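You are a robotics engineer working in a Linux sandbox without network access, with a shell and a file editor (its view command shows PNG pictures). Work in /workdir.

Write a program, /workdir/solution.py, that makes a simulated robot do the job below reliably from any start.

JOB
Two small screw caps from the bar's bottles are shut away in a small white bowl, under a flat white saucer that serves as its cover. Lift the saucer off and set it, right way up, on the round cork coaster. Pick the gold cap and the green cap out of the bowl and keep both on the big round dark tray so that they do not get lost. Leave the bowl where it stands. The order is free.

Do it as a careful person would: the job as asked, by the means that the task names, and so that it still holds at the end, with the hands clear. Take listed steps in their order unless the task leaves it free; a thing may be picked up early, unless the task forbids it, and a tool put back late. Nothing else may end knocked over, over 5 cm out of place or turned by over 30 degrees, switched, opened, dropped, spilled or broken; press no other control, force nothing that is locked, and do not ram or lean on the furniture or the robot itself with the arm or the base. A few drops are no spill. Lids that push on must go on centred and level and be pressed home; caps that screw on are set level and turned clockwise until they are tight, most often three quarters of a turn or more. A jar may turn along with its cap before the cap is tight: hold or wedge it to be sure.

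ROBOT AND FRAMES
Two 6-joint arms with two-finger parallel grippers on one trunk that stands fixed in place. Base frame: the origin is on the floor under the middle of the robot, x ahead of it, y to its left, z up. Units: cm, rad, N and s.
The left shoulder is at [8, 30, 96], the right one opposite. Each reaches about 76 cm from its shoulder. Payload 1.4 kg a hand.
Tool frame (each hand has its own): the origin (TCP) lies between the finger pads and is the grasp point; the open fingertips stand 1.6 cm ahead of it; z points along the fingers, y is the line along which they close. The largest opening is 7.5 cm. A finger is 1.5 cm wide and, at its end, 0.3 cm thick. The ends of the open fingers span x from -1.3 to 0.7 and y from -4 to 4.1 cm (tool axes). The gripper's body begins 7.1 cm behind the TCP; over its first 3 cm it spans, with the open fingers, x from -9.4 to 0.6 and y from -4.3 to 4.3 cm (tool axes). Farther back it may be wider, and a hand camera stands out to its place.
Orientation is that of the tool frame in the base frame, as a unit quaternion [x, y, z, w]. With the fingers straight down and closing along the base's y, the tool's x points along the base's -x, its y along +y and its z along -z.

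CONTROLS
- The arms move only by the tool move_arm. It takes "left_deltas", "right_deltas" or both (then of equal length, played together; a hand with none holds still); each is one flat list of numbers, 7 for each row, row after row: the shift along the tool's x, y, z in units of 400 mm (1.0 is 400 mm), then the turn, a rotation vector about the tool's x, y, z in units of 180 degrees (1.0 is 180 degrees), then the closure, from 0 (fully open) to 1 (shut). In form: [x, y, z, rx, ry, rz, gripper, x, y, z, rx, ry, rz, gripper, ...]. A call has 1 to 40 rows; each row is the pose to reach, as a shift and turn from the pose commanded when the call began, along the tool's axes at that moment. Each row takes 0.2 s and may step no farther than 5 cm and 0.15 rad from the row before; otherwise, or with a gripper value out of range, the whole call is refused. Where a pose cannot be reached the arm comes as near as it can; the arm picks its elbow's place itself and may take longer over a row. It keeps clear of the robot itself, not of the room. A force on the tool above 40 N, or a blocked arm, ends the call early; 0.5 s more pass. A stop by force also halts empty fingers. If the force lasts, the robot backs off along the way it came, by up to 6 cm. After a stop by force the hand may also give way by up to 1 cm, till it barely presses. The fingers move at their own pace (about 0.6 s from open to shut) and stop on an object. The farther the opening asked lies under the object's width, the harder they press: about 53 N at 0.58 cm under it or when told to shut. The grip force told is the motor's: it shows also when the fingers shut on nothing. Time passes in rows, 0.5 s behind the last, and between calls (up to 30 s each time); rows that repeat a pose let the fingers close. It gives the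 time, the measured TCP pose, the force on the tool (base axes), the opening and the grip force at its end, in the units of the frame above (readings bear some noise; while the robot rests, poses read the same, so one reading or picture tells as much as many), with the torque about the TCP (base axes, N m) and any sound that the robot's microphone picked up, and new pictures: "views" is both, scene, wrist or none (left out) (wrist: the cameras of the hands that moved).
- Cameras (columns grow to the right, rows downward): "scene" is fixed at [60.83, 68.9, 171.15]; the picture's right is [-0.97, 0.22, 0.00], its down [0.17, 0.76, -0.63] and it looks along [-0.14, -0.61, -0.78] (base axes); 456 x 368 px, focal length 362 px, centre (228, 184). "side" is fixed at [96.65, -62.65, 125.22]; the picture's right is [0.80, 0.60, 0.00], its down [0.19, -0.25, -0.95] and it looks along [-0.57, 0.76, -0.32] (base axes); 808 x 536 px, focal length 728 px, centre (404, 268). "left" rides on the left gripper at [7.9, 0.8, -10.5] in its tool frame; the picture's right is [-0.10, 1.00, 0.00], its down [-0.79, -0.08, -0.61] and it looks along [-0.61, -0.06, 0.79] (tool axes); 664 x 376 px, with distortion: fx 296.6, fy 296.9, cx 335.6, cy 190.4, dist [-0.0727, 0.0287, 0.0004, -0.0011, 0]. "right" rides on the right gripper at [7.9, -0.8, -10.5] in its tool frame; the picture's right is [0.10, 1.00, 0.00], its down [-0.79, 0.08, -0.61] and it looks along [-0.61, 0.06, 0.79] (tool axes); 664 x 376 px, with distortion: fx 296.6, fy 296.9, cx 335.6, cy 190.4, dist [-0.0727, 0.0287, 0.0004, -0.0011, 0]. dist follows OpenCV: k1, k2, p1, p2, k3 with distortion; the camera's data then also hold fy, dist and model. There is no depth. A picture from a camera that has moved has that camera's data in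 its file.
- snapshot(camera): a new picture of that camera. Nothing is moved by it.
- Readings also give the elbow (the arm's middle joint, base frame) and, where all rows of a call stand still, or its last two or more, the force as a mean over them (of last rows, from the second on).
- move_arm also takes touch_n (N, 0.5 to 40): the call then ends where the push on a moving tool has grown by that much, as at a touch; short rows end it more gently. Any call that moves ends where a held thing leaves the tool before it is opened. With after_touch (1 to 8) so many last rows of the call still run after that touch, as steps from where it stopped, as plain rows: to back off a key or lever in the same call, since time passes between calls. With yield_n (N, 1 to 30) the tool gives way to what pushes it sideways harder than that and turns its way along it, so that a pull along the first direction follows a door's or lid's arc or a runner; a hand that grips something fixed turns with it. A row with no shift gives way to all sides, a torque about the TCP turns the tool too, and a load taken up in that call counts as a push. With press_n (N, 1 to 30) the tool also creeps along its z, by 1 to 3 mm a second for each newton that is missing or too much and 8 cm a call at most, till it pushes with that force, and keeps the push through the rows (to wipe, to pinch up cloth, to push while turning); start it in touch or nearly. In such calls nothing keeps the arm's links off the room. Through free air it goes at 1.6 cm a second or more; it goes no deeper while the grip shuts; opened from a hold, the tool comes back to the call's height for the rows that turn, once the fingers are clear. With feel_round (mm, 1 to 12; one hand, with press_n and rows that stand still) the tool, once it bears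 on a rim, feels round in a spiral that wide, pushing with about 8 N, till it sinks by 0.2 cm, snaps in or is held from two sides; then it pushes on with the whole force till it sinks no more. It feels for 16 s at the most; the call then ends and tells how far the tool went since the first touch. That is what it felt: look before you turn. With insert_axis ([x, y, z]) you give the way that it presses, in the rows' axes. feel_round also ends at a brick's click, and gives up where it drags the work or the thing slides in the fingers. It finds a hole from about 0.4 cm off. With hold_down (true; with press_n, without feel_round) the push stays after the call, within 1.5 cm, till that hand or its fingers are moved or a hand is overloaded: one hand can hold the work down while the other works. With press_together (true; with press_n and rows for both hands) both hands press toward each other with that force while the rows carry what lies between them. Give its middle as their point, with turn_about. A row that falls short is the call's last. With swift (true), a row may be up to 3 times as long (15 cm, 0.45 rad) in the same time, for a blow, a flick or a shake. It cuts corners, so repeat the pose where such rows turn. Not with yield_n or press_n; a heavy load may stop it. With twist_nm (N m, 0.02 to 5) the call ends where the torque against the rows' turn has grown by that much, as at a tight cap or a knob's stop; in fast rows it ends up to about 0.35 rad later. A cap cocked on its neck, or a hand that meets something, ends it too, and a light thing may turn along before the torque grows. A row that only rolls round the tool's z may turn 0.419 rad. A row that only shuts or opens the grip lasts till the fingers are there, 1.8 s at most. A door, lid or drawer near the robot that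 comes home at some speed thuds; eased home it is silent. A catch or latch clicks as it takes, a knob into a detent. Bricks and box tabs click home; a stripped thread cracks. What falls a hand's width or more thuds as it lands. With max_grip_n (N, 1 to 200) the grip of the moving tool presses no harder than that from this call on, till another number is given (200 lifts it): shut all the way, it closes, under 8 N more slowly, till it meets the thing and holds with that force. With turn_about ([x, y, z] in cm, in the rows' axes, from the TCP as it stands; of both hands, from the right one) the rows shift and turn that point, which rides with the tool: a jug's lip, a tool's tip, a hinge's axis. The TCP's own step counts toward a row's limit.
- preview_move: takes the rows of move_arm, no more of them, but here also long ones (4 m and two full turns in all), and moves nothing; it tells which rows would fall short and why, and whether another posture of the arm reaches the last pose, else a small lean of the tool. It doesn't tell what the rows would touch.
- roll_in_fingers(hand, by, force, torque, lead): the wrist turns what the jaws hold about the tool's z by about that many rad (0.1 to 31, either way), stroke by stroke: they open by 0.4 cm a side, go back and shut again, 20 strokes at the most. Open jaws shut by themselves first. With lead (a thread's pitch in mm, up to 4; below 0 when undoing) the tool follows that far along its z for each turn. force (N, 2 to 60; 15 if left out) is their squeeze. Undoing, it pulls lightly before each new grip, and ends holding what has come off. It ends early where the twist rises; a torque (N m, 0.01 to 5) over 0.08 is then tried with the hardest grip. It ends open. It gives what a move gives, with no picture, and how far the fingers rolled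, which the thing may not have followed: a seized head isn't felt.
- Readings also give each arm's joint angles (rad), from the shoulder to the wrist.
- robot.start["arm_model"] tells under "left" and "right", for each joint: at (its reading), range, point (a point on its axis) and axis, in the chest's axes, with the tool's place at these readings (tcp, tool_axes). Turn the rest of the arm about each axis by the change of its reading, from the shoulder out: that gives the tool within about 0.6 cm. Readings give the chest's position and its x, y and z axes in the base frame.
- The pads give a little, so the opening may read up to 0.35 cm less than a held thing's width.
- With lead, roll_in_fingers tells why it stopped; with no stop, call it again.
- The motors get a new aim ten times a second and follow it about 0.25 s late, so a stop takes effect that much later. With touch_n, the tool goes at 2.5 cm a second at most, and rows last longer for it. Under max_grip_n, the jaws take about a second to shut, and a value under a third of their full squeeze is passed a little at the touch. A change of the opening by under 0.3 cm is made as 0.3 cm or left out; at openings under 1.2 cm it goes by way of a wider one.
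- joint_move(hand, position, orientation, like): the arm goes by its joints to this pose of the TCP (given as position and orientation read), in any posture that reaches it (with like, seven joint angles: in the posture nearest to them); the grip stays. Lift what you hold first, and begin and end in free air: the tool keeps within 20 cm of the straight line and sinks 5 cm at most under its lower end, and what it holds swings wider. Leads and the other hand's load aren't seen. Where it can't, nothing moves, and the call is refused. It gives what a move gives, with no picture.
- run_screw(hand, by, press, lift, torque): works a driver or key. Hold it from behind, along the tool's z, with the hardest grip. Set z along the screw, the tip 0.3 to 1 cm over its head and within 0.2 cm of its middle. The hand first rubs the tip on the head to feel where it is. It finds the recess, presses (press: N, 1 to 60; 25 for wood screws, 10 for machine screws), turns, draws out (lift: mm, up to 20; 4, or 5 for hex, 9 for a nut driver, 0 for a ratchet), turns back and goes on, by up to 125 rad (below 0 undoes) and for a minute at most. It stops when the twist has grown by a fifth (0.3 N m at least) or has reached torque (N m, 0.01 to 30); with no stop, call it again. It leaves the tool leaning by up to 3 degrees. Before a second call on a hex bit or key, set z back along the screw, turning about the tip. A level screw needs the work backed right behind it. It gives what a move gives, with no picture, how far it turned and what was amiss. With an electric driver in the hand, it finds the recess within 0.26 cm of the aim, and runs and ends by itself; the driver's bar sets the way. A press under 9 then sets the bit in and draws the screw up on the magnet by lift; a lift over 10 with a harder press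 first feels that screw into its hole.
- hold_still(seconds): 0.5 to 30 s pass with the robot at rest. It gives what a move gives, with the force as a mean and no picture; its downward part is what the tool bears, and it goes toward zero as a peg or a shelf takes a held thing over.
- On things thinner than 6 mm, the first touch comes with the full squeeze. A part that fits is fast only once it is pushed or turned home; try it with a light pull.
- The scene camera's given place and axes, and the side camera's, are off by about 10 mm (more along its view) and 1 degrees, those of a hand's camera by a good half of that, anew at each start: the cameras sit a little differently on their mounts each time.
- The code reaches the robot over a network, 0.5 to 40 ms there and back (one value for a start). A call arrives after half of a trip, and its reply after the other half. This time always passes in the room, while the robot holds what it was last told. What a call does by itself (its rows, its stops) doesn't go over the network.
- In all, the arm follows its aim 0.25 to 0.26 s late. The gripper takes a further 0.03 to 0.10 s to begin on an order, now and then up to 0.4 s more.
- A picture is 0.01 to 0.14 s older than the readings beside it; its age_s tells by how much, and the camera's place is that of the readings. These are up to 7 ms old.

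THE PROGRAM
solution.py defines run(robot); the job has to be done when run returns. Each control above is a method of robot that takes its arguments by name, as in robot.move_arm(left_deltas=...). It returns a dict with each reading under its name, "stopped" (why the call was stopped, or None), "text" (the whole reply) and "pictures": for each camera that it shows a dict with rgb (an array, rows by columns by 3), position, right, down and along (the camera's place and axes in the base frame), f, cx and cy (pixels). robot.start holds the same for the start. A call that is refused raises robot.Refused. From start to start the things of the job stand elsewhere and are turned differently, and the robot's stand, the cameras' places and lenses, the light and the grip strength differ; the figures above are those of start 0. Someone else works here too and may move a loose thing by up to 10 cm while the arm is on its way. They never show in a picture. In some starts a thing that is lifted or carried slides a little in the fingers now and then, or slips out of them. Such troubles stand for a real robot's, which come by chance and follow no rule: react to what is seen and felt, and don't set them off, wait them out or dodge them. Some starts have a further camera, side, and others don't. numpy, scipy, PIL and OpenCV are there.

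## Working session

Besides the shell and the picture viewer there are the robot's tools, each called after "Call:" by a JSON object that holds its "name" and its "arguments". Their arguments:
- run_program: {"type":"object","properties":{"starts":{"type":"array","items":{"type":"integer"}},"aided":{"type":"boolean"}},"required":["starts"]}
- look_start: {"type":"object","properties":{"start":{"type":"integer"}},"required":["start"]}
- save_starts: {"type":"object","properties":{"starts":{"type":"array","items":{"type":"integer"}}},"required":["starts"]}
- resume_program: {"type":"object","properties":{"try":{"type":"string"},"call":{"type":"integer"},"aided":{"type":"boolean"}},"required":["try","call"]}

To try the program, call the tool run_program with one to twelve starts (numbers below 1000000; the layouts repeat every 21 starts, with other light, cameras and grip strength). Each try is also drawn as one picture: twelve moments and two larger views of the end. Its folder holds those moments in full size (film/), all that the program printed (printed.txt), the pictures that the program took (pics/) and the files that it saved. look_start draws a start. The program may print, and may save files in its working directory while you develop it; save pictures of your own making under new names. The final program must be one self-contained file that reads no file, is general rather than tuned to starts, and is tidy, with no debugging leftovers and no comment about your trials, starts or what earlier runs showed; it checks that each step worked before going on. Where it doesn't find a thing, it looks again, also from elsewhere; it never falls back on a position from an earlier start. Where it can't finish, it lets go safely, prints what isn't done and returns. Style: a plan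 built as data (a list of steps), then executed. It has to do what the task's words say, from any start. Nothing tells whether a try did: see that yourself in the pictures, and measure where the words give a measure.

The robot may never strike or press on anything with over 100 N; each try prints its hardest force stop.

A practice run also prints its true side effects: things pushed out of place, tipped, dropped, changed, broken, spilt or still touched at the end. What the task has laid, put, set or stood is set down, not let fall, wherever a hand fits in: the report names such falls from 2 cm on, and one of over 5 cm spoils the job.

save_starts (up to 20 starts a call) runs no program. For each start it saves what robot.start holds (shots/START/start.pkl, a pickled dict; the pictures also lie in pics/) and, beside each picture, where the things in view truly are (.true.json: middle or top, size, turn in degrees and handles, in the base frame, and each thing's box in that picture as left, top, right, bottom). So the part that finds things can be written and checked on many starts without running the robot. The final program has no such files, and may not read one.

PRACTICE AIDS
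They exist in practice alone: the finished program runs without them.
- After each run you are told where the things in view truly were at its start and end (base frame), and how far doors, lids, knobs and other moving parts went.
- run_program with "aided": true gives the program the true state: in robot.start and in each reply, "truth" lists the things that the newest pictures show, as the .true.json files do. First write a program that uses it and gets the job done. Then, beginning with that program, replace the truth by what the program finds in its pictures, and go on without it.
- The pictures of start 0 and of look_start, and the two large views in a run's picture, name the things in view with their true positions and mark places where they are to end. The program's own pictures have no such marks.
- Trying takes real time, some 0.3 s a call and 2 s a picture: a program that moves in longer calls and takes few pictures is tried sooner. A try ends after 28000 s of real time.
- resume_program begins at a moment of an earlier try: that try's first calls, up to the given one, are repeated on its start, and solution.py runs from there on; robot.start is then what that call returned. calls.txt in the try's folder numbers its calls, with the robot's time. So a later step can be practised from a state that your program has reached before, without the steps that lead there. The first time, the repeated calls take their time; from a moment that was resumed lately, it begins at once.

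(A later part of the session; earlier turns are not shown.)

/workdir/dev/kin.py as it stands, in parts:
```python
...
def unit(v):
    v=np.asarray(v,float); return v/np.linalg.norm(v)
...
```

```bash
cd /workdir/runs/003_start2; ls . pics | head -80; head -c 9000 printed.txt; cat calls.txt | head -40 | cut -c1-200
```

```text
.:
calls.txt
film
film.png
log.pkl
pics
printed.txt
solution.py

pics:
000_left.json
000_left.png
000_right.json
000_right.png
000_scene.json
000_scene.png
000_side.json
000_side.png
003_scene.json
003_scene.png
004_right.json
004_right.png
005_right.json
005_right.png
007_right.json
007_right.png
008_right.json
008_right.png
009_right.json
009_right.png
010_side.json
010_side.png
011_right.json
011_right.png
012_side.json
012_side.png
013_right.json
013_right.png
015_side.json
015_side.png
016_right.json
016_right.png
017_side.json
017_side.png
018_right.json
018_right.png
019_side.json
019_side.png
020_right.json
020_right.png
022_side.json
022_side.png
023_right.json
023_right.png
024_right.json
024_right.png
025_side.json
025_side.png
026_scene.json
026_scene.png
027_right.json
027_right.png
028_right.json
028_right.png
029_right.json
029_right.png
031_side.json
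031_side.png
up left want [ 23.79  46.12 104.  ] err [-0.01 -0.01 -0.6 ] rot [0. 0. 0.] cmd-meas [0.01 0.01 0.6 ] F [-0.8, -1.3, -0.7] open 7.49 0.0 None t 0.8
up right want [ 30.01 -24.58 104.  ] err [-0.09 -0.11 -0.53] rot [ 0.12 -0.23 -0.23] cmd-meas [0.09 0.13 0.53] F [-4.7, -0.7, -3.0] open 7.49 0.0 None t 2.5
time_s: 2.5
left_position: [23.78, 46.11, 103.4]
left_orientation: [-0.003, 1.0, -0.001, 0.003]
left_force: [-1.1, -0.1, -1.4]
left_moment: [0.02, -0.01, -0.01]
left_opening: 7.49
left_grasp_force: 0.0
left_joint angles: [-0.632, 0.024, 0.0, 1.585, 1.529, 1.566, -0.627]
left_elbow: [8.11, 31.58, 122.44]
right_position: [29.92, -24.69, 103.47]
right_orientation: [0.002, 1.0, -0.001, 0.004]
right_force: [-4.7, -0.7, -3.0]
right_moment: [0.05, -0.07, -0.04]
right_opening: 7.49
right_grasp_force: 0.0
right_joint angles: [0.187, 0.073, 0.0, 1.531, 1.531, 1.574, 0.19]
right_elbow: [9.91, -29.31, 122.29]
right hand out of reach, approached as far as the arm can: row 6 (row 6: joint 4 at its end (1 is at the shoulder); short by 0.5 cm and 0.0 rad)
right joints allow a turn about the tool's z of: [1.92, -2.269]
chest position: [0.01, 0.0, 96.0]
chest axes: [[1.0, 0.0, 0.0], [0.0, 1.0, 0.0], [0.0, 0.0, 1.0]]
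taken
dict_keys(['stopped', 'text', 'taken', 'truth', 'pictures'])
v0 right want [ 39.59  -5.7  107.31] err [-0.53 -0.28  0.01] rot [-0.17  0.47 -0.42] cmd-meas [0.56 0.46 0.44] F [-2.9, -3.0, -2.9] open 7.49 0.0 None t 4.6
v1 right want [ 39.59  -5.7  107.31] err [ 0.48  0.56 -0.16] rot [-0.39  0.03  0.89] cmd-meas [ 0.08 -0.1   0.6 ] F [5.1, 2.8, 2.9] open 7.49 0.0 None t 7.7
v2 right want [ 42.58  -3.54 102.58] err [ 0.03 -0.05  0.8 ] rot [ 0.54 -0.8  -0.  ] cmd-meas [ 0.08 -0.02 -0.17] F [1.5, -0.7, 3.2] open 7.49 0.0 None t 8.6
v3 right want [45.08 -1.73 98.64] err [ 0.05 -0.22  0.11] rot [ 0.41 -0.33 -0.05] cmd-meas [-0.01  0.18 -0.31] F [-0.1, -1.3, 0.7] open 3.04 0.0 None t 10.1
v4 right want [46.08 -1.01 97.06] err [-0.51 -0.18 -0.91] rot [-0.71  1.3   0.08] cmd-meas [0.47 0.34 0.58] F [-4.3, -3.5, -0.8] open 3.04 0.1 None t 10.8
v5 right want [47.42 -0.04 94.94] err [-0.05  0.03  0.32] rot [-0.05  0.12 -0.19] cmd-meas [0.54 0.31 0.28] F [-4.2, -2.0, -0.6] open 3.04 0.0 None t 11.9
shut right want [47.37 -0.01 95.26] err [ 0.01 -0.02 -0.02] rot [-0.11 -0.06 -0.1 ] cmd-meas [0.53 0.33 0.3 ] F [-1.9, -2.6, 0.6] open 0.35 59.9 None t 13.5
time_s: 13.5
left_position: [23.8, 46.12, 103.42]
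left_orientation: [-0.003, 1.0, 0.0, 0.004]
left_force: [0.0, 0.6, -1.3]
left_mean force: [-0.68, -0.51, -0.87]
left_moment: [0.02, -0.02, 0.01]
left_opening: 7.49
left_grasp_force: 0.0
left_joint angles: [-0.632, 0.024, 0.0, 1.583, 1.529, 1.566, -0.627]
left_elbow: [8.11, 31.58, 122.44]
right_position: [47.38, -0.03, 95.24]
right_orientation: [0.432, 0.841, 0.288, 0.149]
right_force: [-1.9, -2.6, 0.6]
right_mean force: [-2.35, -1.91, 0.17]
right_moment: [-0.01, 0.11, 0.04]
right_opening: 0.35
right_grasp_force: 59.9
right_joint angles: [0.522, 0.393, 0.0, 1.667, 0.424, 1.511, 1.491]
right_elbow: [16.49, -23.97, 120.42]
right joints allow a turn about the tool's z of: [0.524, -3.665]
chest position: [0.01, 0.0, 96.0]
chest axes: [[1.0, 0.0, 0.0], [0.0, 1.0, 0.0], [0.0, 0.0, 1.0]]
lift right want [47.38 -0.03 97.74] err [-0.28 -0.2  -1.48] rot [-1.14  1.65 -0.29] cmd-meas [0.79 0.52 1.78] F [-0.2, -2.0, -3.1] open 0.35 59.8 None t 14.6
over right want [ 46.6  -19.92  96.9 ] err [ 0.24  0.25 -0.62] rot [ 0.73  0.96 -0.17] cmd-meas [0.64 0.26 1.86] F [2.9, 1.7, -1.1] open 0.35 60.7 None t 17.2
down right want [ 46.6  -19.92  91.9 ] err [0.19 0.09 0.86] rot [ 0.07 -0.88  0.39] cmd-meas [0.69 0.23 0.99] F [0.4, 1.6, 1.7] open 0.35 60.1 None t 19.5
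time_s: 19.5
left_position: [23.8, 46.12, 103.43]
left_orientation: [-0.003, 1.0, 0.0, 0.004]
left_force: [-1.0, 0.0, -0.8]
left_moment: [0.02, -0.05, 0.03]
left_opening: 7.49
left_grasp_force: 0.1
left_joint angles: [-0.632, 0.024, 0.0, 1.583, 1.529, 1.566, -0.627]
left_elbow: [8.11, 31.58, 122.44]
right_position: [46.79, -19.83, 92.76]
right_orientation: [0.578, 0.745, 0.262, 0.205]
right_force: [0.4, 1.6, 1.7]
right_moment: [-0.05, 0.22, -0.05]
right_opening: 0.35
right_grasp_force: 60.1
right_joint angles: [0.105, 0.094, 0.0, 2.159, 0.215, 1.482, 1.457]
right_elbow: [10.49, -29.51, 122.3]
right joints allow a turn about the tool's z of: [0.524, -3.665]
chest position: [0.01, 0.0, 96.0]
chest axes: [[1.0, 0.0, 0.0], [0.0, 1.0, 0.0], [0.0, 0.0, 1.0]]
open right want [ 46.79 -19.83  92.76] err [0.46 0.1  0.3 ] rot [ 0.24 -1.7  -0.07] cmd-meas [0.23 0.13 0.69] F [1.5, 0.9, 1.2] open 1.86 0.1 None t 20.9
back right want [ 41.27 -21.21 100.94] err [ 0.1  -0.12 -0.39] rot [ 0.49 -0.28 -0.05] cmd-meas [0.06 0.17 1.01] F [-0.1, 0.5, -2.6] open 1.86 0.1 None t 22.8
b0 right want [ 41.66  -4.21 103.  ] err [-0.13 -0.05  0.69] rot [ 0.73 -0.38 -0.15] cmd-meas [0.12 0.22 0.32] F [-5.2, -5.2, -4.0] open 7.49 0.1 None t 26.3
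b1 right want [ 48.14   0.48 101.  ] err [-0.24  0.23  0.26] rot [ 0.25 -0.3   0.08] cmd-meas [ 0.32  0.   -0.02] F [-9.9, -7.4, -5.6] open 7.49 0.0 None t 27.5
b2 right want [48.95  1.07 96.  ] err [-0.05  0.09  0.38] rot [-0.38 -0.13  0.26] cmd-meas [ 0.33 -0.17 -0.41] F [4.3, 4.2, 2.6] open 7.49 0.1 None t 28.4
{'name': 'lemon slice dish', 'centre': [53.7, -17.9, 91.5], 'size': [13.6, 13.3, 1.8], 'yaw': 68.0, 'tilt': 0, 'foot_top_z': [90.6, 92.4]}
{'name': 'spare coaster', 'centre': [53.1, -18.3, 90.3], 'size': [10.0, 10.0, 0.6], 'yaw': -143.0, 'tilt': 0, 'foot_top_z': [90.0, 90.6]}
{'name': 'round tray', 'centre': [45.5, 36.4, 91.2], 'size': [35.0, 35.0, 2.4], 'yaw': 95.0, 'tilt': 0, 'foot_top_z': [90.0, 92.4]}
{'name': 'bar spoon', 'centre': [66.6, -29.5, 91.4], 'size': [29.0, 2.4, 0.7], 'yaw': 91.0, 'tilt': 0, 'foot_top_z': [91.0, 91.7], 'handles': [[66.7, -33.8, 91.3]]}
{'name': 'berry bowl', 'centre': [53.0, 4.0, 91.4], 'size': [11.2, 10.9, 2.9], 'yaw': 90.0, 'tilt': 0, 'foot_top_z': [90.0, 92.9]}
{'name': 'top bar drawer unit drawer', 'centre': [59.5, -49.5, 77.7], 'handles': [[35.0, -49.5, 79.5]], 'moves': 'slides', 'axis': [-1.0, 0.0, 0.0], 'now': 0.0, 'shut_open': [0.0, 47.5]}
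{'name': 'spirit measure', 'centre': [69.5, -12.5, 95.4], 'size': [4.4, 4.2, 8.8], 'yaw': 90.0, 'tilt': 0, 'foot_top_z': [91.0, 99.8]}
{'name': 'steel shaker', 'centre': [74.5, -22.5, 99.8], 'size': [9.2, 9.2, 17.6], 'yaw': 90.0, 'tilt': 0, 'foot_top_z': [91.0, 108.6]}
{'name': 'cut rocks glass', 'centre': [70.0, 10.0, 95.8], 'size': [8.2, 8.2, 9.6], 'yaw': 80.0, 'tilt': 0, 'foot_top_z': [91.0, 100.6]}
{'name': 'bar mat', 'centre': [79.8, -22.3, 90.5], 'size': [45.0, 30.0, 1.0], 'yaw': 90.0, 'tilt': 0, 'foot_top_z': [90.0, 91.0]}
{'name': 'small shaker tin', 'centre': [87.5, -16.5, 97.4], 'size': [8.4, 8.4, 12.8], 'yaw': 90.0, 'tilt': 0, 'foot_top_z': [91.0, 103.8]}
{'name': 'lid', 'centre': [55.0, 4.0, 91.5], 'size': [3.1, 3.1, 2.0], 'yaw': 90.0, 'tilt': 0, 'foot_top_z': [90.5, 92.5]}
{'name': 'coil strainer', 'centre': [82.2, -35.1, 91.6], 'size': [18.6, 11.2, 1.3], 'yaw': 158.0, 'tilt': 0, 'foot_top_z': [91.0, 92.3]}
{'name': 'second bar drawer unit drawer', 'centre': [59.5, -49.5, 63.4], 'handles': [[35.0, -49.5, 65.2]], 'moves': 'slides', 'axis': [-1.0, 0.0, 0.0], 'now': 0.0, 'shut_open': [0.0, 47.5]}
{'name': 'shot glass', 'centre': [65.5, -56.5, 93.0], 'size': [5.0, 4.9, 6.0], 'yaw': 90.0, 'tilt': 0, 'foot_top_z': [90.0, 96.0]}
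{'name': 'ice scoop', 'centre': [82.3, 27.8, 93.3], 'size': [21.2, 6.4, 4.6], 'yaw': -96.0, 'tilt': 0, 'foot_top_z': [91.0, 95.6]}
1 0.8 s move_arm
2 2.5 s move_arm
3 2.5 s snapshot
4 4.6 s move_arm
5 7.7 s move_arm
6 8.6 s move_arm
7 10.1 s move_arm
8 10.8 s move_arm
9 10.8 s snapshot
10 11.9 s move_arm
11 11.9 s snapshot
12 13.5 s move_arm
13 13.5 s snapshot
14 14.6 s move_arm
15 14.6 s snapshot
16 17.2 s move_arm
17 17.2 s snapshot
18 19.5 s move_arm
19 19.5 s snapshot
20 20.9 s move_arm
21 22.8 s move_arm
22 22.8 s snapshot
23 22.8 s snapshot
24 26.3 s move_arm
25 27.5 s move_arm
26 28.4 s move_arm
27 28.4 s snapshot
```

View /workdir/runs/003_start2/film.png

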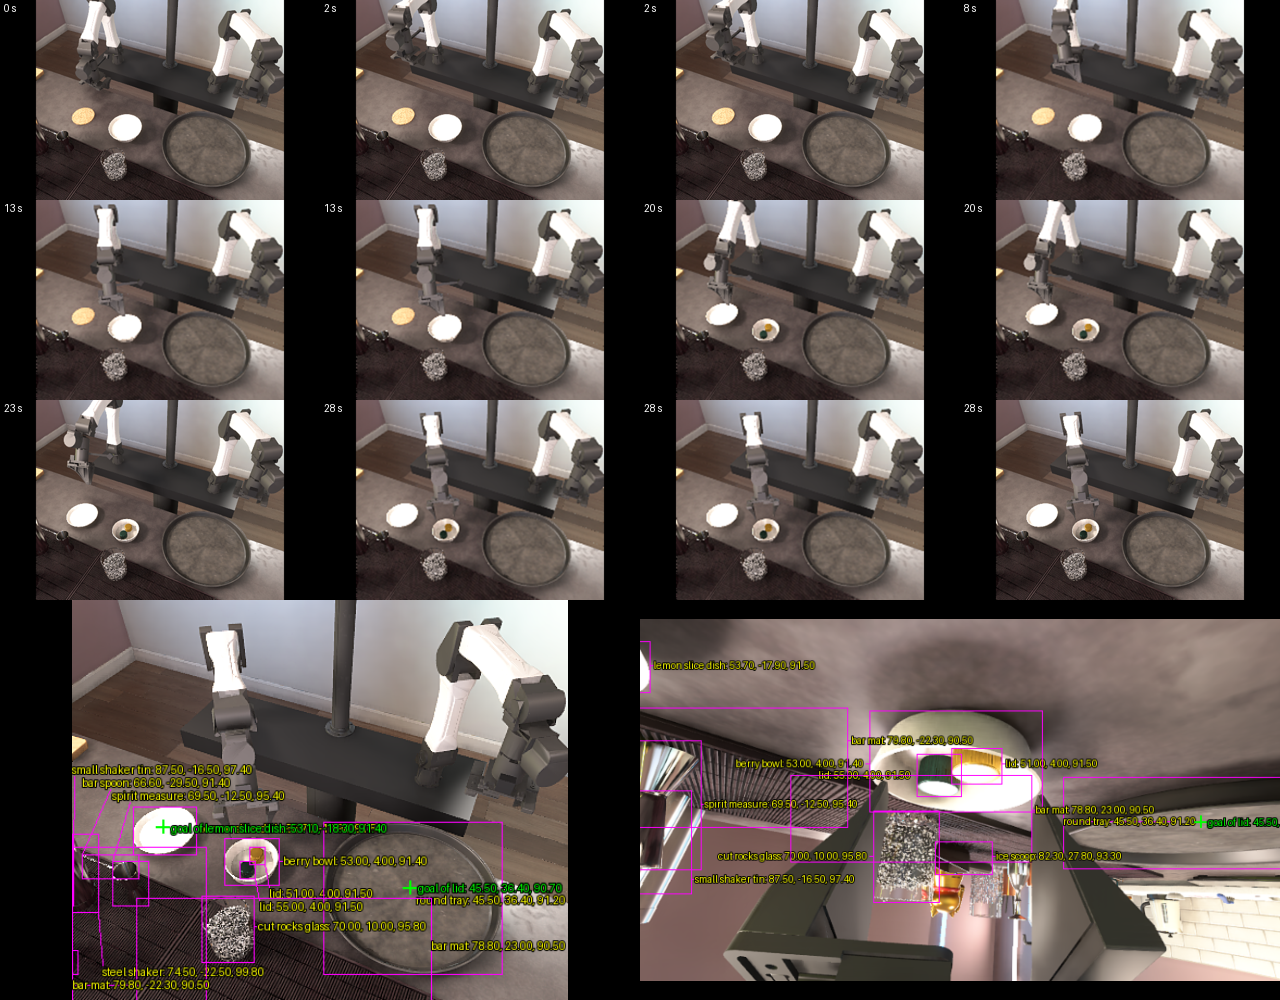

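```bash
cd /workdir/dev; cat > mm.py <<'E'
import sys,cv2,numpy as np,glob,os
# mm.py out ncol scale files...
out,n,sc=sys.argv[1],int(sys.argv[2]),float(sys.argv[3])
ims=[]
for f in sys.argv[4:]:
    im=cv2.imread(f); im=cv2.resize(im,None,fx=sc,fy=sc,interpolation=cv2.INTER_AREA if sc<1 else cv2.INTER_CUBIC)
    cv2.putText(im,os.path.basename(f)[:-4],(5,16),0,0.5,(0,255,0),1); ims.append(im)
H=max(i.shape[0] for i in ims);W=max(i.shape[1] for i in ims)
ims=[cv2.copyMakeBorder(i,0,H-i.shape[0],0,W-i.shape[1],0) for i in ims]
while len(ims)%n: ims.append(ims[0]*0)
cv2.imwrite(out,np.vstack([np.hstack(ims[i:i+n]) for i in range(0,len(ims),n)]))
E
cd ../runs/003_start2/pics; python3 /workdir/dev/mm.py /tmp/a.png 3 1 004_right.png 005_right.png 007_right.png 008_right.png 011_right.png 013_right.png 016_right.png 018_right.png 020_right.png 024_right.png 027_right.png 028_right.png
python3 - <<'E'
import cv2,numpy as np
ims=[cv2.imread(f'{n}_side.png')[150:500,150:650] for n in ['012','015','017','022','025','031']]
cv2.imwrite('/tmp/b.png',np.vstack([np.hstack(ims[:3]),np.hstack(ims[3:])]))
E
```

```text
(no output)
```

View /tmp/a.png

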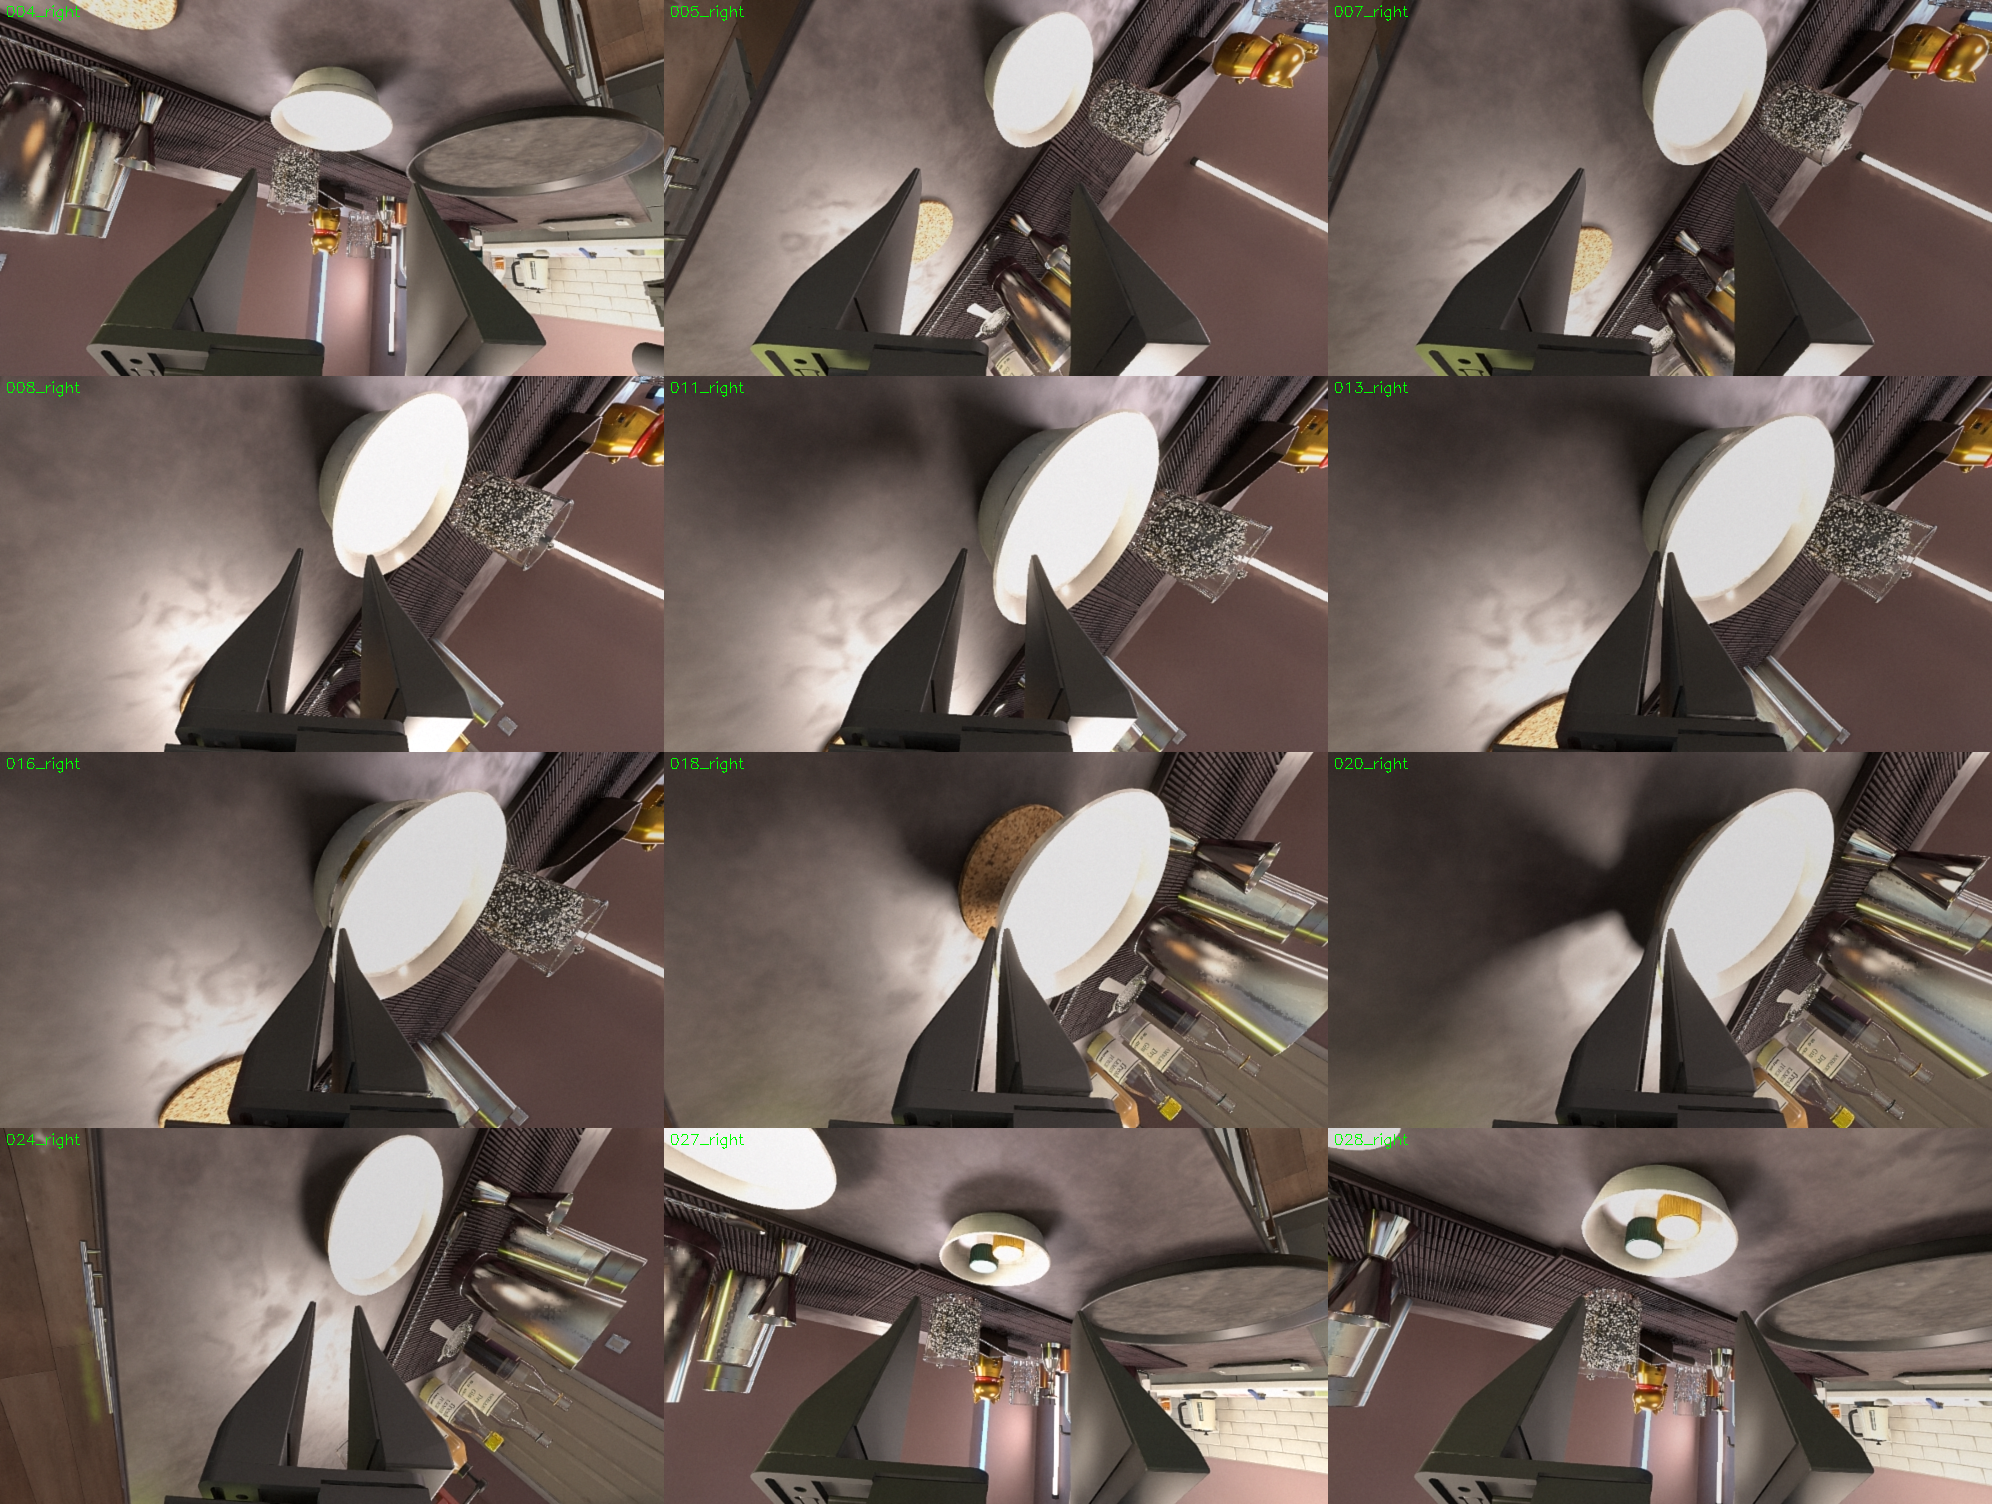

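View /tmp/b.png

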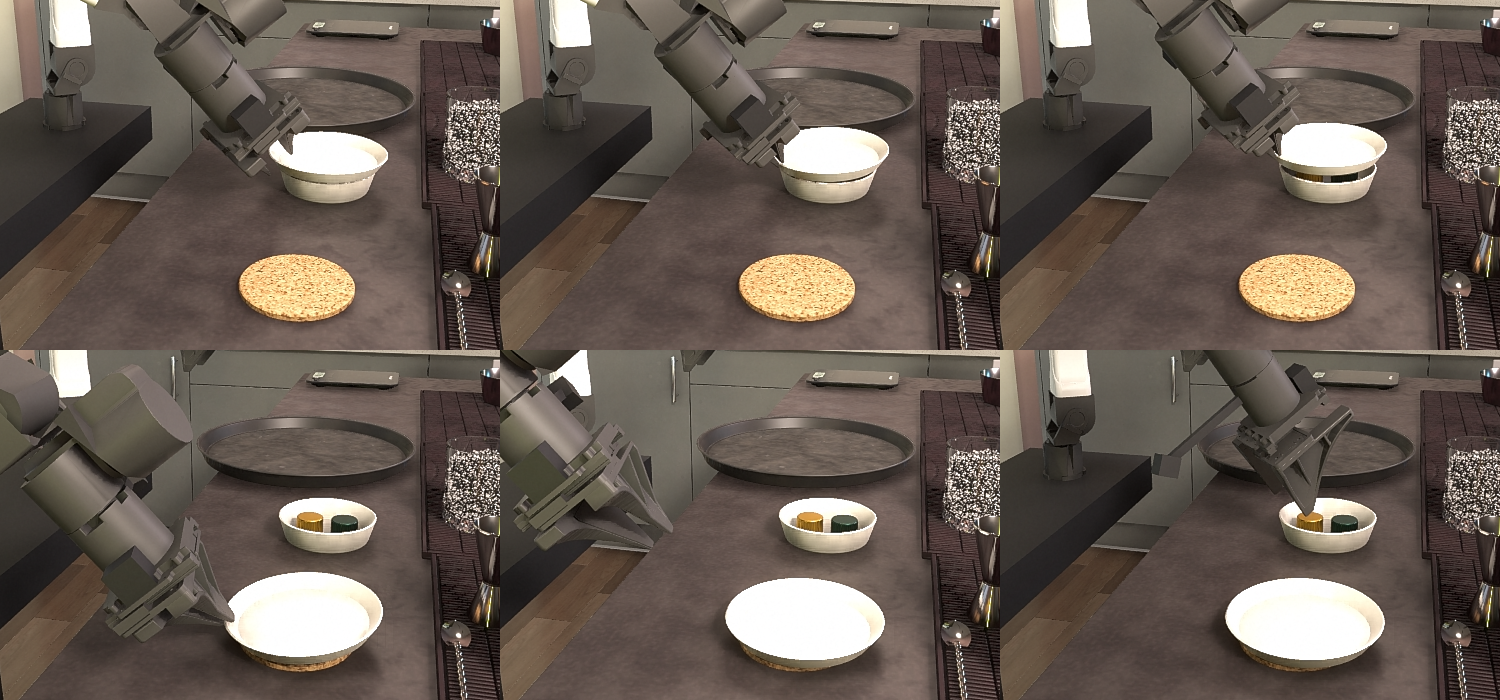

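```bash
cd /workdir/dev; cat > vis0.py <<'E'
from kin import *
import cv2
from scipy.ndimage import map_coordinates, gaussian_filter
from scipy.optimize import least_squares
UP=np.array([0,0,1.])
class Cam:
    def __init__(s,p):
        s.rgb=p['rgb']; s.p=np.array(p['position'],float)
        u,_,vt=np.linalg.svd(np.c_[p['right'],p['down'],p['along']]); s.R=u@vt
        s.f=np.array([p['f'],p.get('fy',p['f'])]); s.c=np.array([p['cx'],p['cy']])
        s.k=np.array(p.get('dist',np.zeros(5)),float)
    def proj(s,P):
        q=(np.asarray(P)-s.p)@s.R; x=q[...,0]/q[...,2]; y=q[...,1]/q[...,2]
        k1,k2,p1,p2,k3=s.k; r=x*x+y*y; g=1+r*(k1+r*(k2+r*k3))
        return np.stack([x*g+2*p1*x*y+p2*(r+2*x*x),y*g+p1*(r+2*y*y)+2*p2*x*y],-1)*s.f+s.c-0.5
def ring(c,r,n,a):
    n=unit(n); e1=unit(np.cross([0,1,0],n)); e2=np.cross(n,e1)
    return c+r*(np.cos(a)[:,None]*e1+np.sin(a)[:,None]*e2)
def fit(cam,c,r,spans=(25,12,6,3),sign=1):
    g=gaussian_filter(cam.rgb.astype(float).mean(2),0.7)
    x=np.r_[c,0,0]; a=np.linspace(0,2*np.pi,120,endpoint=False)
    for L in spans:
        f=lambda x,a:cam.proj(ring(x[:3],r,[x[3],x[4],1],a))
        u=f(x,a); t=f(x,a+.01)-u; n=np.c_[t[:,1],-t[:,0]]; n/=np.linalg.norm(n,axis=1)[:,None]
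        n*=np.sign(np.mean(np.sum(n*(u-u.mean(0)),1)))
        s=np.arange(-L,L+.01,.25); P=u[:,None]+s[None,:,None]*n[:,None]
        v=map_coordinates(g,[P[...,1],P[...,0]],order=1,mode='nearest')
        d=-np.gradient(v,axis=1)*sign; i=d.argmax(1); e=u+s[i][:,None]*n; w=d.max(1)>1.5
        sol=least_squares(lambda x:np.r_[np.sum((f(x,a)-e)*n,1)[w],x[3:]*(30 if L>10 else 1)],x,loss='cauchy',f_scale=L/6); x=sol.x
    return x,e,np.mean(np.abs(sol.fun)<0.7),f(x,a)
E
cat > t2.py <<'E'
from vis0 import *
import pickle,sys
np.set_printoptions(precision=2,suppress=True,linewidth=200)
log=pickle.load(open('../runs/003_start2/log.pkl','rb'))
ims=[]
for tag,cmd,r in log:
    if 'right' in r.get('pictures',{}) and tag in('v0','v1','v2','v3','v4','v5','shut','lift','over','down','open','back'):
        cam=Cam(r['pictures']['right'])
        th=[t for t in r['truth'] if t['name']=='lemon slice dish'][0]
        c=np.array(th['centre'])+[0,0,0.85]
        x,e,q,u=fit(cam,c,6.72)
        p=np.array(r['right_position']);R=Rot.from_quat(r['right_orientation']).as_matrix()
        print(tag,th['centre'],th['tilt'],th['yaw'],'err',x[:3]-c,'n',np.degrees(x[3:]),q,'dist',np.linalg.norm(c-cam.p).round(1),'camtool',R.T@(cam.p-p))
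        im=cam.rgb[:,:,::-1].copy()
        for k in cam.proj(ring(c,6.72,UP,np.linspace(0,6.28,60))): cv2.circle(im,tuple(np.round(k).astype(int)),1,(255,0,0),-1)
        for k in u: cv2.circle(im,tuple(np.round(k).astype(int)),0,(0,0,255),-1)
        ims.append(im[:260,230:560])
cv2.imwrite('/tmp/a.png',np.vstack([np.hstack(ims[i:i+4]) for i in (0,4,8)]))
import os
for s in sorted(map(int,os.listdir('../shots')))[:16]:
    d=pickle.load(open(f'../shots/{s}/start.pkl','rb'))
    o=[]
    for h in('left','right'):
        cam=Cam(d['pictures'][h]);p=np.array(d[h+'_position']);R=Rot.from_quat(d[h+'_orientation']).as_matrix()
        o+=[R.T@(cam.p-p),R.T@cam.R[:,2]]
    print(s,*o,cam.f,cam.c,cam.k*100,cam.rgb.shape)
E
python3 t2.py
```

```text
v0 [53.0, 4.0, 93.8] 0 90.0 err [0.2  0.43 0.9 ] n [-0.26 -1.57] 0.9836065573770492 dist 33.8 camtool [  7.85  -0.72 -10.44]
v1 [53.0, 4.0, 93.8] 0 90.0 err [ 0.47 -0.85  0.5 ] n [-0.72 -0.76] 0.9098360655737705 dist 31.6 camtool [  7.97  -0.77 -10.42]
v2 [53.0, 4.0, 93.8] 0 90.0 err [ 0.35 -0.64  0.35] n [-0.86 -0.8 ] 0.8524590163934426 dist 27.0 camtool [  7.98  -0.76 -10.42]
v3 [53.0, 4.0, 93.8] 0 90.0 err [ 0.32 -0.62  0.31] n [-0.6 -1. ] 0.8017241379310345 dist 22.0 camtool [  7.95  -0.76 -10.39]
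v4 [53.0, 4.0, 93.8] 0 90.0 err [ 0.31 -0.6   0.41] n [-0.57 -0.94] 0.7909090909090909 dist 20.2 camtool [  8.03  -0.72 -10.43]
v5 [53.0, 4.0, 93.8] 0 90.0 err [ 0.3  -0.57  0.41] n [-0.23 -0.5 ] 0.8 dist 18.1 camtool [  7.97  -0.77 -10.43]
shut [53.1, 4.0, 94.1] 4 89.0 err [ 0.41 -0.57  0.4 ] n [-3.41 -3.14] 0.8981481481481481 dist 18.0 camtool [  7.96  -0.77 -10.43]
lift [52.8, 3.8, 94.8] 2 89.0 err [ 0.4  -0.54  0.53] n [-1.69 -2.13] 0.8899082568807339 dist 18.1 camtool [  8.    -0.74 -10.44]
over [53.6, -17.9, 95.2] 4 68.0 err [ 0.14 -0.69  0.26] n [-3.15 -1.89] 0.7706422018348624 dist 17.9 camtool [  8.    -0.77 -10.47]
down [53.6, -18.0, 92.0] 5 68.0 err [ 0.1  -0.68  0.1 ] n [-5.26 -1.29] 0.8240740740740741 dist 18.0 camtool [  7.99  -0.78 -10.47]
open [53.7, -17.9, 91.5] 0 68.0 err [ 0.19 -0.68  0.09] n [-1.09  0.7 ] 0.8640776699029126 dist 18.0 camtool [  7.96  -0.75 -10.48]
back [53.7, -17.9, 91.5] 0 68.0 err [-0.05 -0.81  0.26] n [-0.61  0.23] 1.0 dist 26.6 camtool [  8.    -0.74 -10.44]
0 [  7.9    0.71 -10.57] [-0.61 -0.06  0.79] [  7.98  -0.87 -10.45] [-0.61  0.06  0.79] [296.6 296.9] [335.6 190.4] [-7.27  2.87  0.04 -0.11  0.  ] (376, 664, 3)
1 [  7.97   0.78 -10.56] [-0.61 -0.06  0.79] [  8.    -0.72 -10.47] [-0.61  0.06  0.79] [296.6 296.9] [335.6 190.4] [-7.27  2.87  0.04 -0.11  0.  ] (376, 664, 3)
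2 [  7.95   0.82 -10.53] [-0.61 -0.06  0.79] [  7.92  -0.71 -10.46] [-0.61  0.06  0.79] [296.6 296.9] [335.6 190.4] [-7.27  2.87  0.04 -0.11  0.  ] (376, 664, 3)
4 [  7.92   0.71 -10.54] [-0.61 -0.06  0.79] [  7.98  -0.81 -10.48] [-0.61  0.06  0.79] [296.6 296.9] [335.6 190.4] [-7.27  2.87  0.04 -0.11  0.  ] (376, 664, 3)
6 [  7.9    0.77 -10.58] [-0.61 -0.06  0.79] [  7.85  -0.88 -10.47] [-0.61  0.06  0.79] [296.6 296.9] [335.6 190.4] [-7.27  2.87  0.04 -0.11  0.  ] (376, 664, 3)
7 [  7.93   0.73 -10.56] [-0.61 -0.06  0.79] [  8.01  -0.77 -10.46] [-0.61  0.06  0.79] [296.6 296.9] [335.6 190.4] [-7.27  2.87  0.04 -0.11  0.  ] (376, 664, 3)
8 [  7.92   0.81 -10.55] [-0.61 -0.06  0.79] [  7.87  -0.74 -10.48] [-0.61  0.06  0.79] [296.6 296.9] [335.6 190.4] [-7.27  2.87  0.04 -0.11  0.  ] (376, 664, 3)
9 [  7.96   0.73 -10.56] [-0.61 -0.06  0.79] [  7.99  -0.77 -10.45] [-0.61  0.06  0.79] [296.6 296.9] [335.6 190.4] [-7.27  2.87  0.04 -0.11  0.  ] (376, 664, 3)
10 [  7.9    0.75 -10.52] [-0.61 -0.06  0.79] [  7.89  -0.82 -10.47] [-0.61  0.06  0.79] [296.6 296.9] [335.6 190.4] [-7.27  2.87  0.04 -0.11  0.  ] (376, 664, 3)
11 [  7.9    0.81 -10.58] [-0.61 -0.06  0.79] [  7.52  -0.8  -10.  ] [-0.61  0.06  0.79] [296.6 296.9] [335.6 190.4] [-7.27  2.87  0.04 -0.11  0.  ] (376, 664, 3)
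12 [  7.94   0.74 -10.58] [-0.61 -0.06  0.79] [  7.97  -0.76 -10.49] [-0.61  0.06  0.79] [296.6 296.9] [335.6 190.4] [-7.27  2.87  0.04 -0.11  0.  ] (376, 664, 3)
13 [  7.9    0.76 -10.58] [-0.61 -0.06  0.79] [  7.89  -0.85 -10.48] [-0.61  0.06  0.79] [296.6 296.9] [335.6 190.4] [-7.27  2.87  0.04 -0.11  0.  ] (376, 664, 3)
14 [  7.94   0.83 -10.56] [-0.61 -0.06  0.79] [  7.93  -0.7  -10.47] [-0.61  0.06  0.79] [296.6 296.9] [335.6 190.4] [-7.27  2.87  0.04 -0.11  0.  ] (376, 664, 3)
15 [  8.01   0.76 -10.59] [-0.61 -0.06  0.79] [  7.97  -0.7  -10.49] [-0.61  0.06  0.79] [296.6 296.9] [335.6 190.4] [-7.27  2.87  0.04 -0.11  0.  ] (376, 664, 3)
16 [  7.92   0.79 -10.57] [-0.61 -0.06  0.79] [  7.95  -0.71 -10.47] [-0.61  0.06  0.79] [296.6 296.9] [335.6 190.4] [-7.27  2.87  0.04 -0.11  0.  ] (376, 664, 3)
17 [  7.91   0.71 -10.57] [-0.61 -0.06  0.79] [  7.99  -0.8  -10.45] [-0.61  0.06  0.79] [296.6 296.9] [335.6 190.4] [-7.27  2.87  0.04 -0.11  0.  ] (376, 664, 3)
```

View /tmp/a.png

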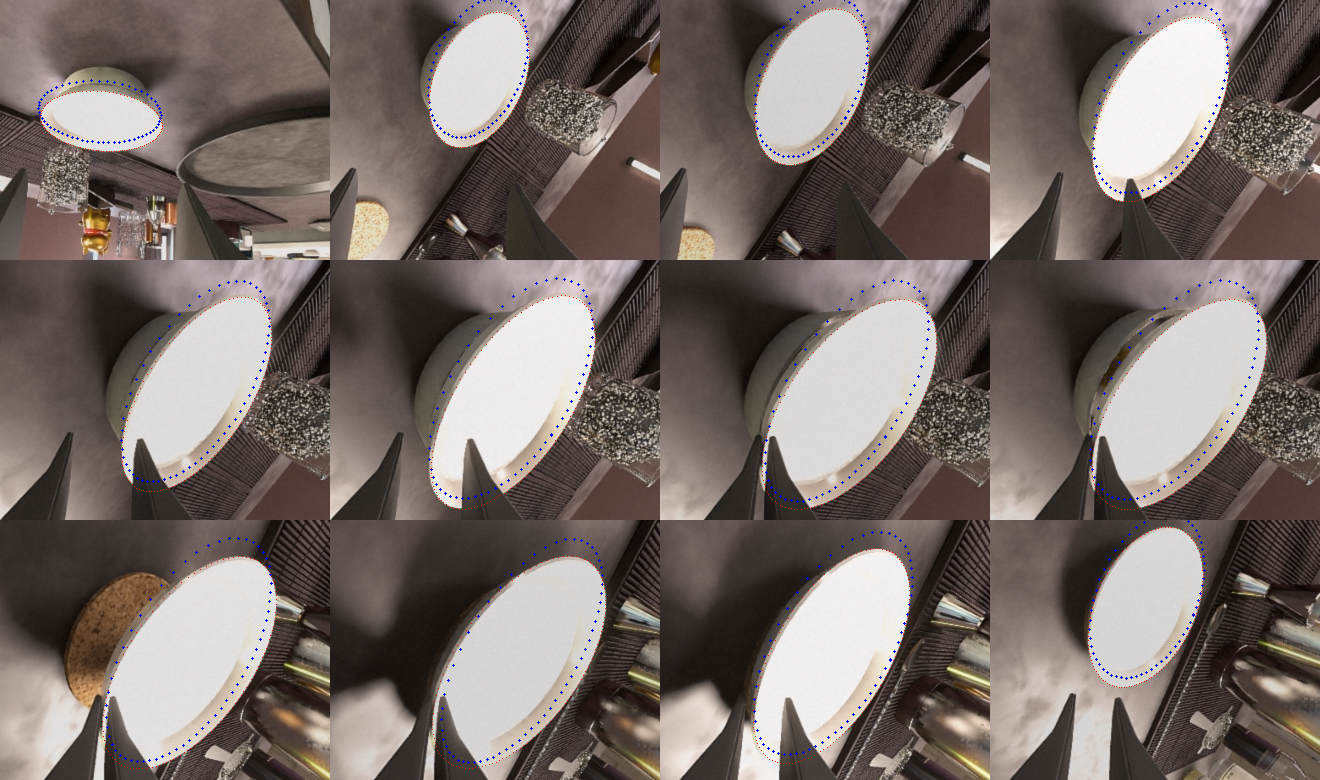

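```bash
cd /workdir/dev; python3 - <<'E'
import cv2,numpy as np
ims=[]
for f in ['../runs/003_start2/pics/005_right.png','../shots/39/pics/000_left.png']:
    im=cv2.imread(f)[136:376,70:590]
    im=(255*(im/255.)**0.6).astype(np.uint8)
    im=cv2.resize(im,None,fx=3,fy=3,interpolation=cv2.INTER_CUBIC)
    for x in range(100,590,50): cv2.putText(im,str(x),((x-70)*3,12),0,0.45,(0,255,0),1); cv2.line(im,((x-70)*3+1,0),((x-70)*3+1,20),(0,255,0))
    for y in range(150,376,50): cv2.putText(im,str(y),(0,(y-136)*3),0,0.45,(0,255,0),1); cv2.line(im,(0,(y-136)*3+1),(20,(y-136)*3+1),(0,255,0))
    ims.append(im)
cv2.imwrite('/tmp/a.png',np.vstack(ims))
E
```

```text
(no output)
```

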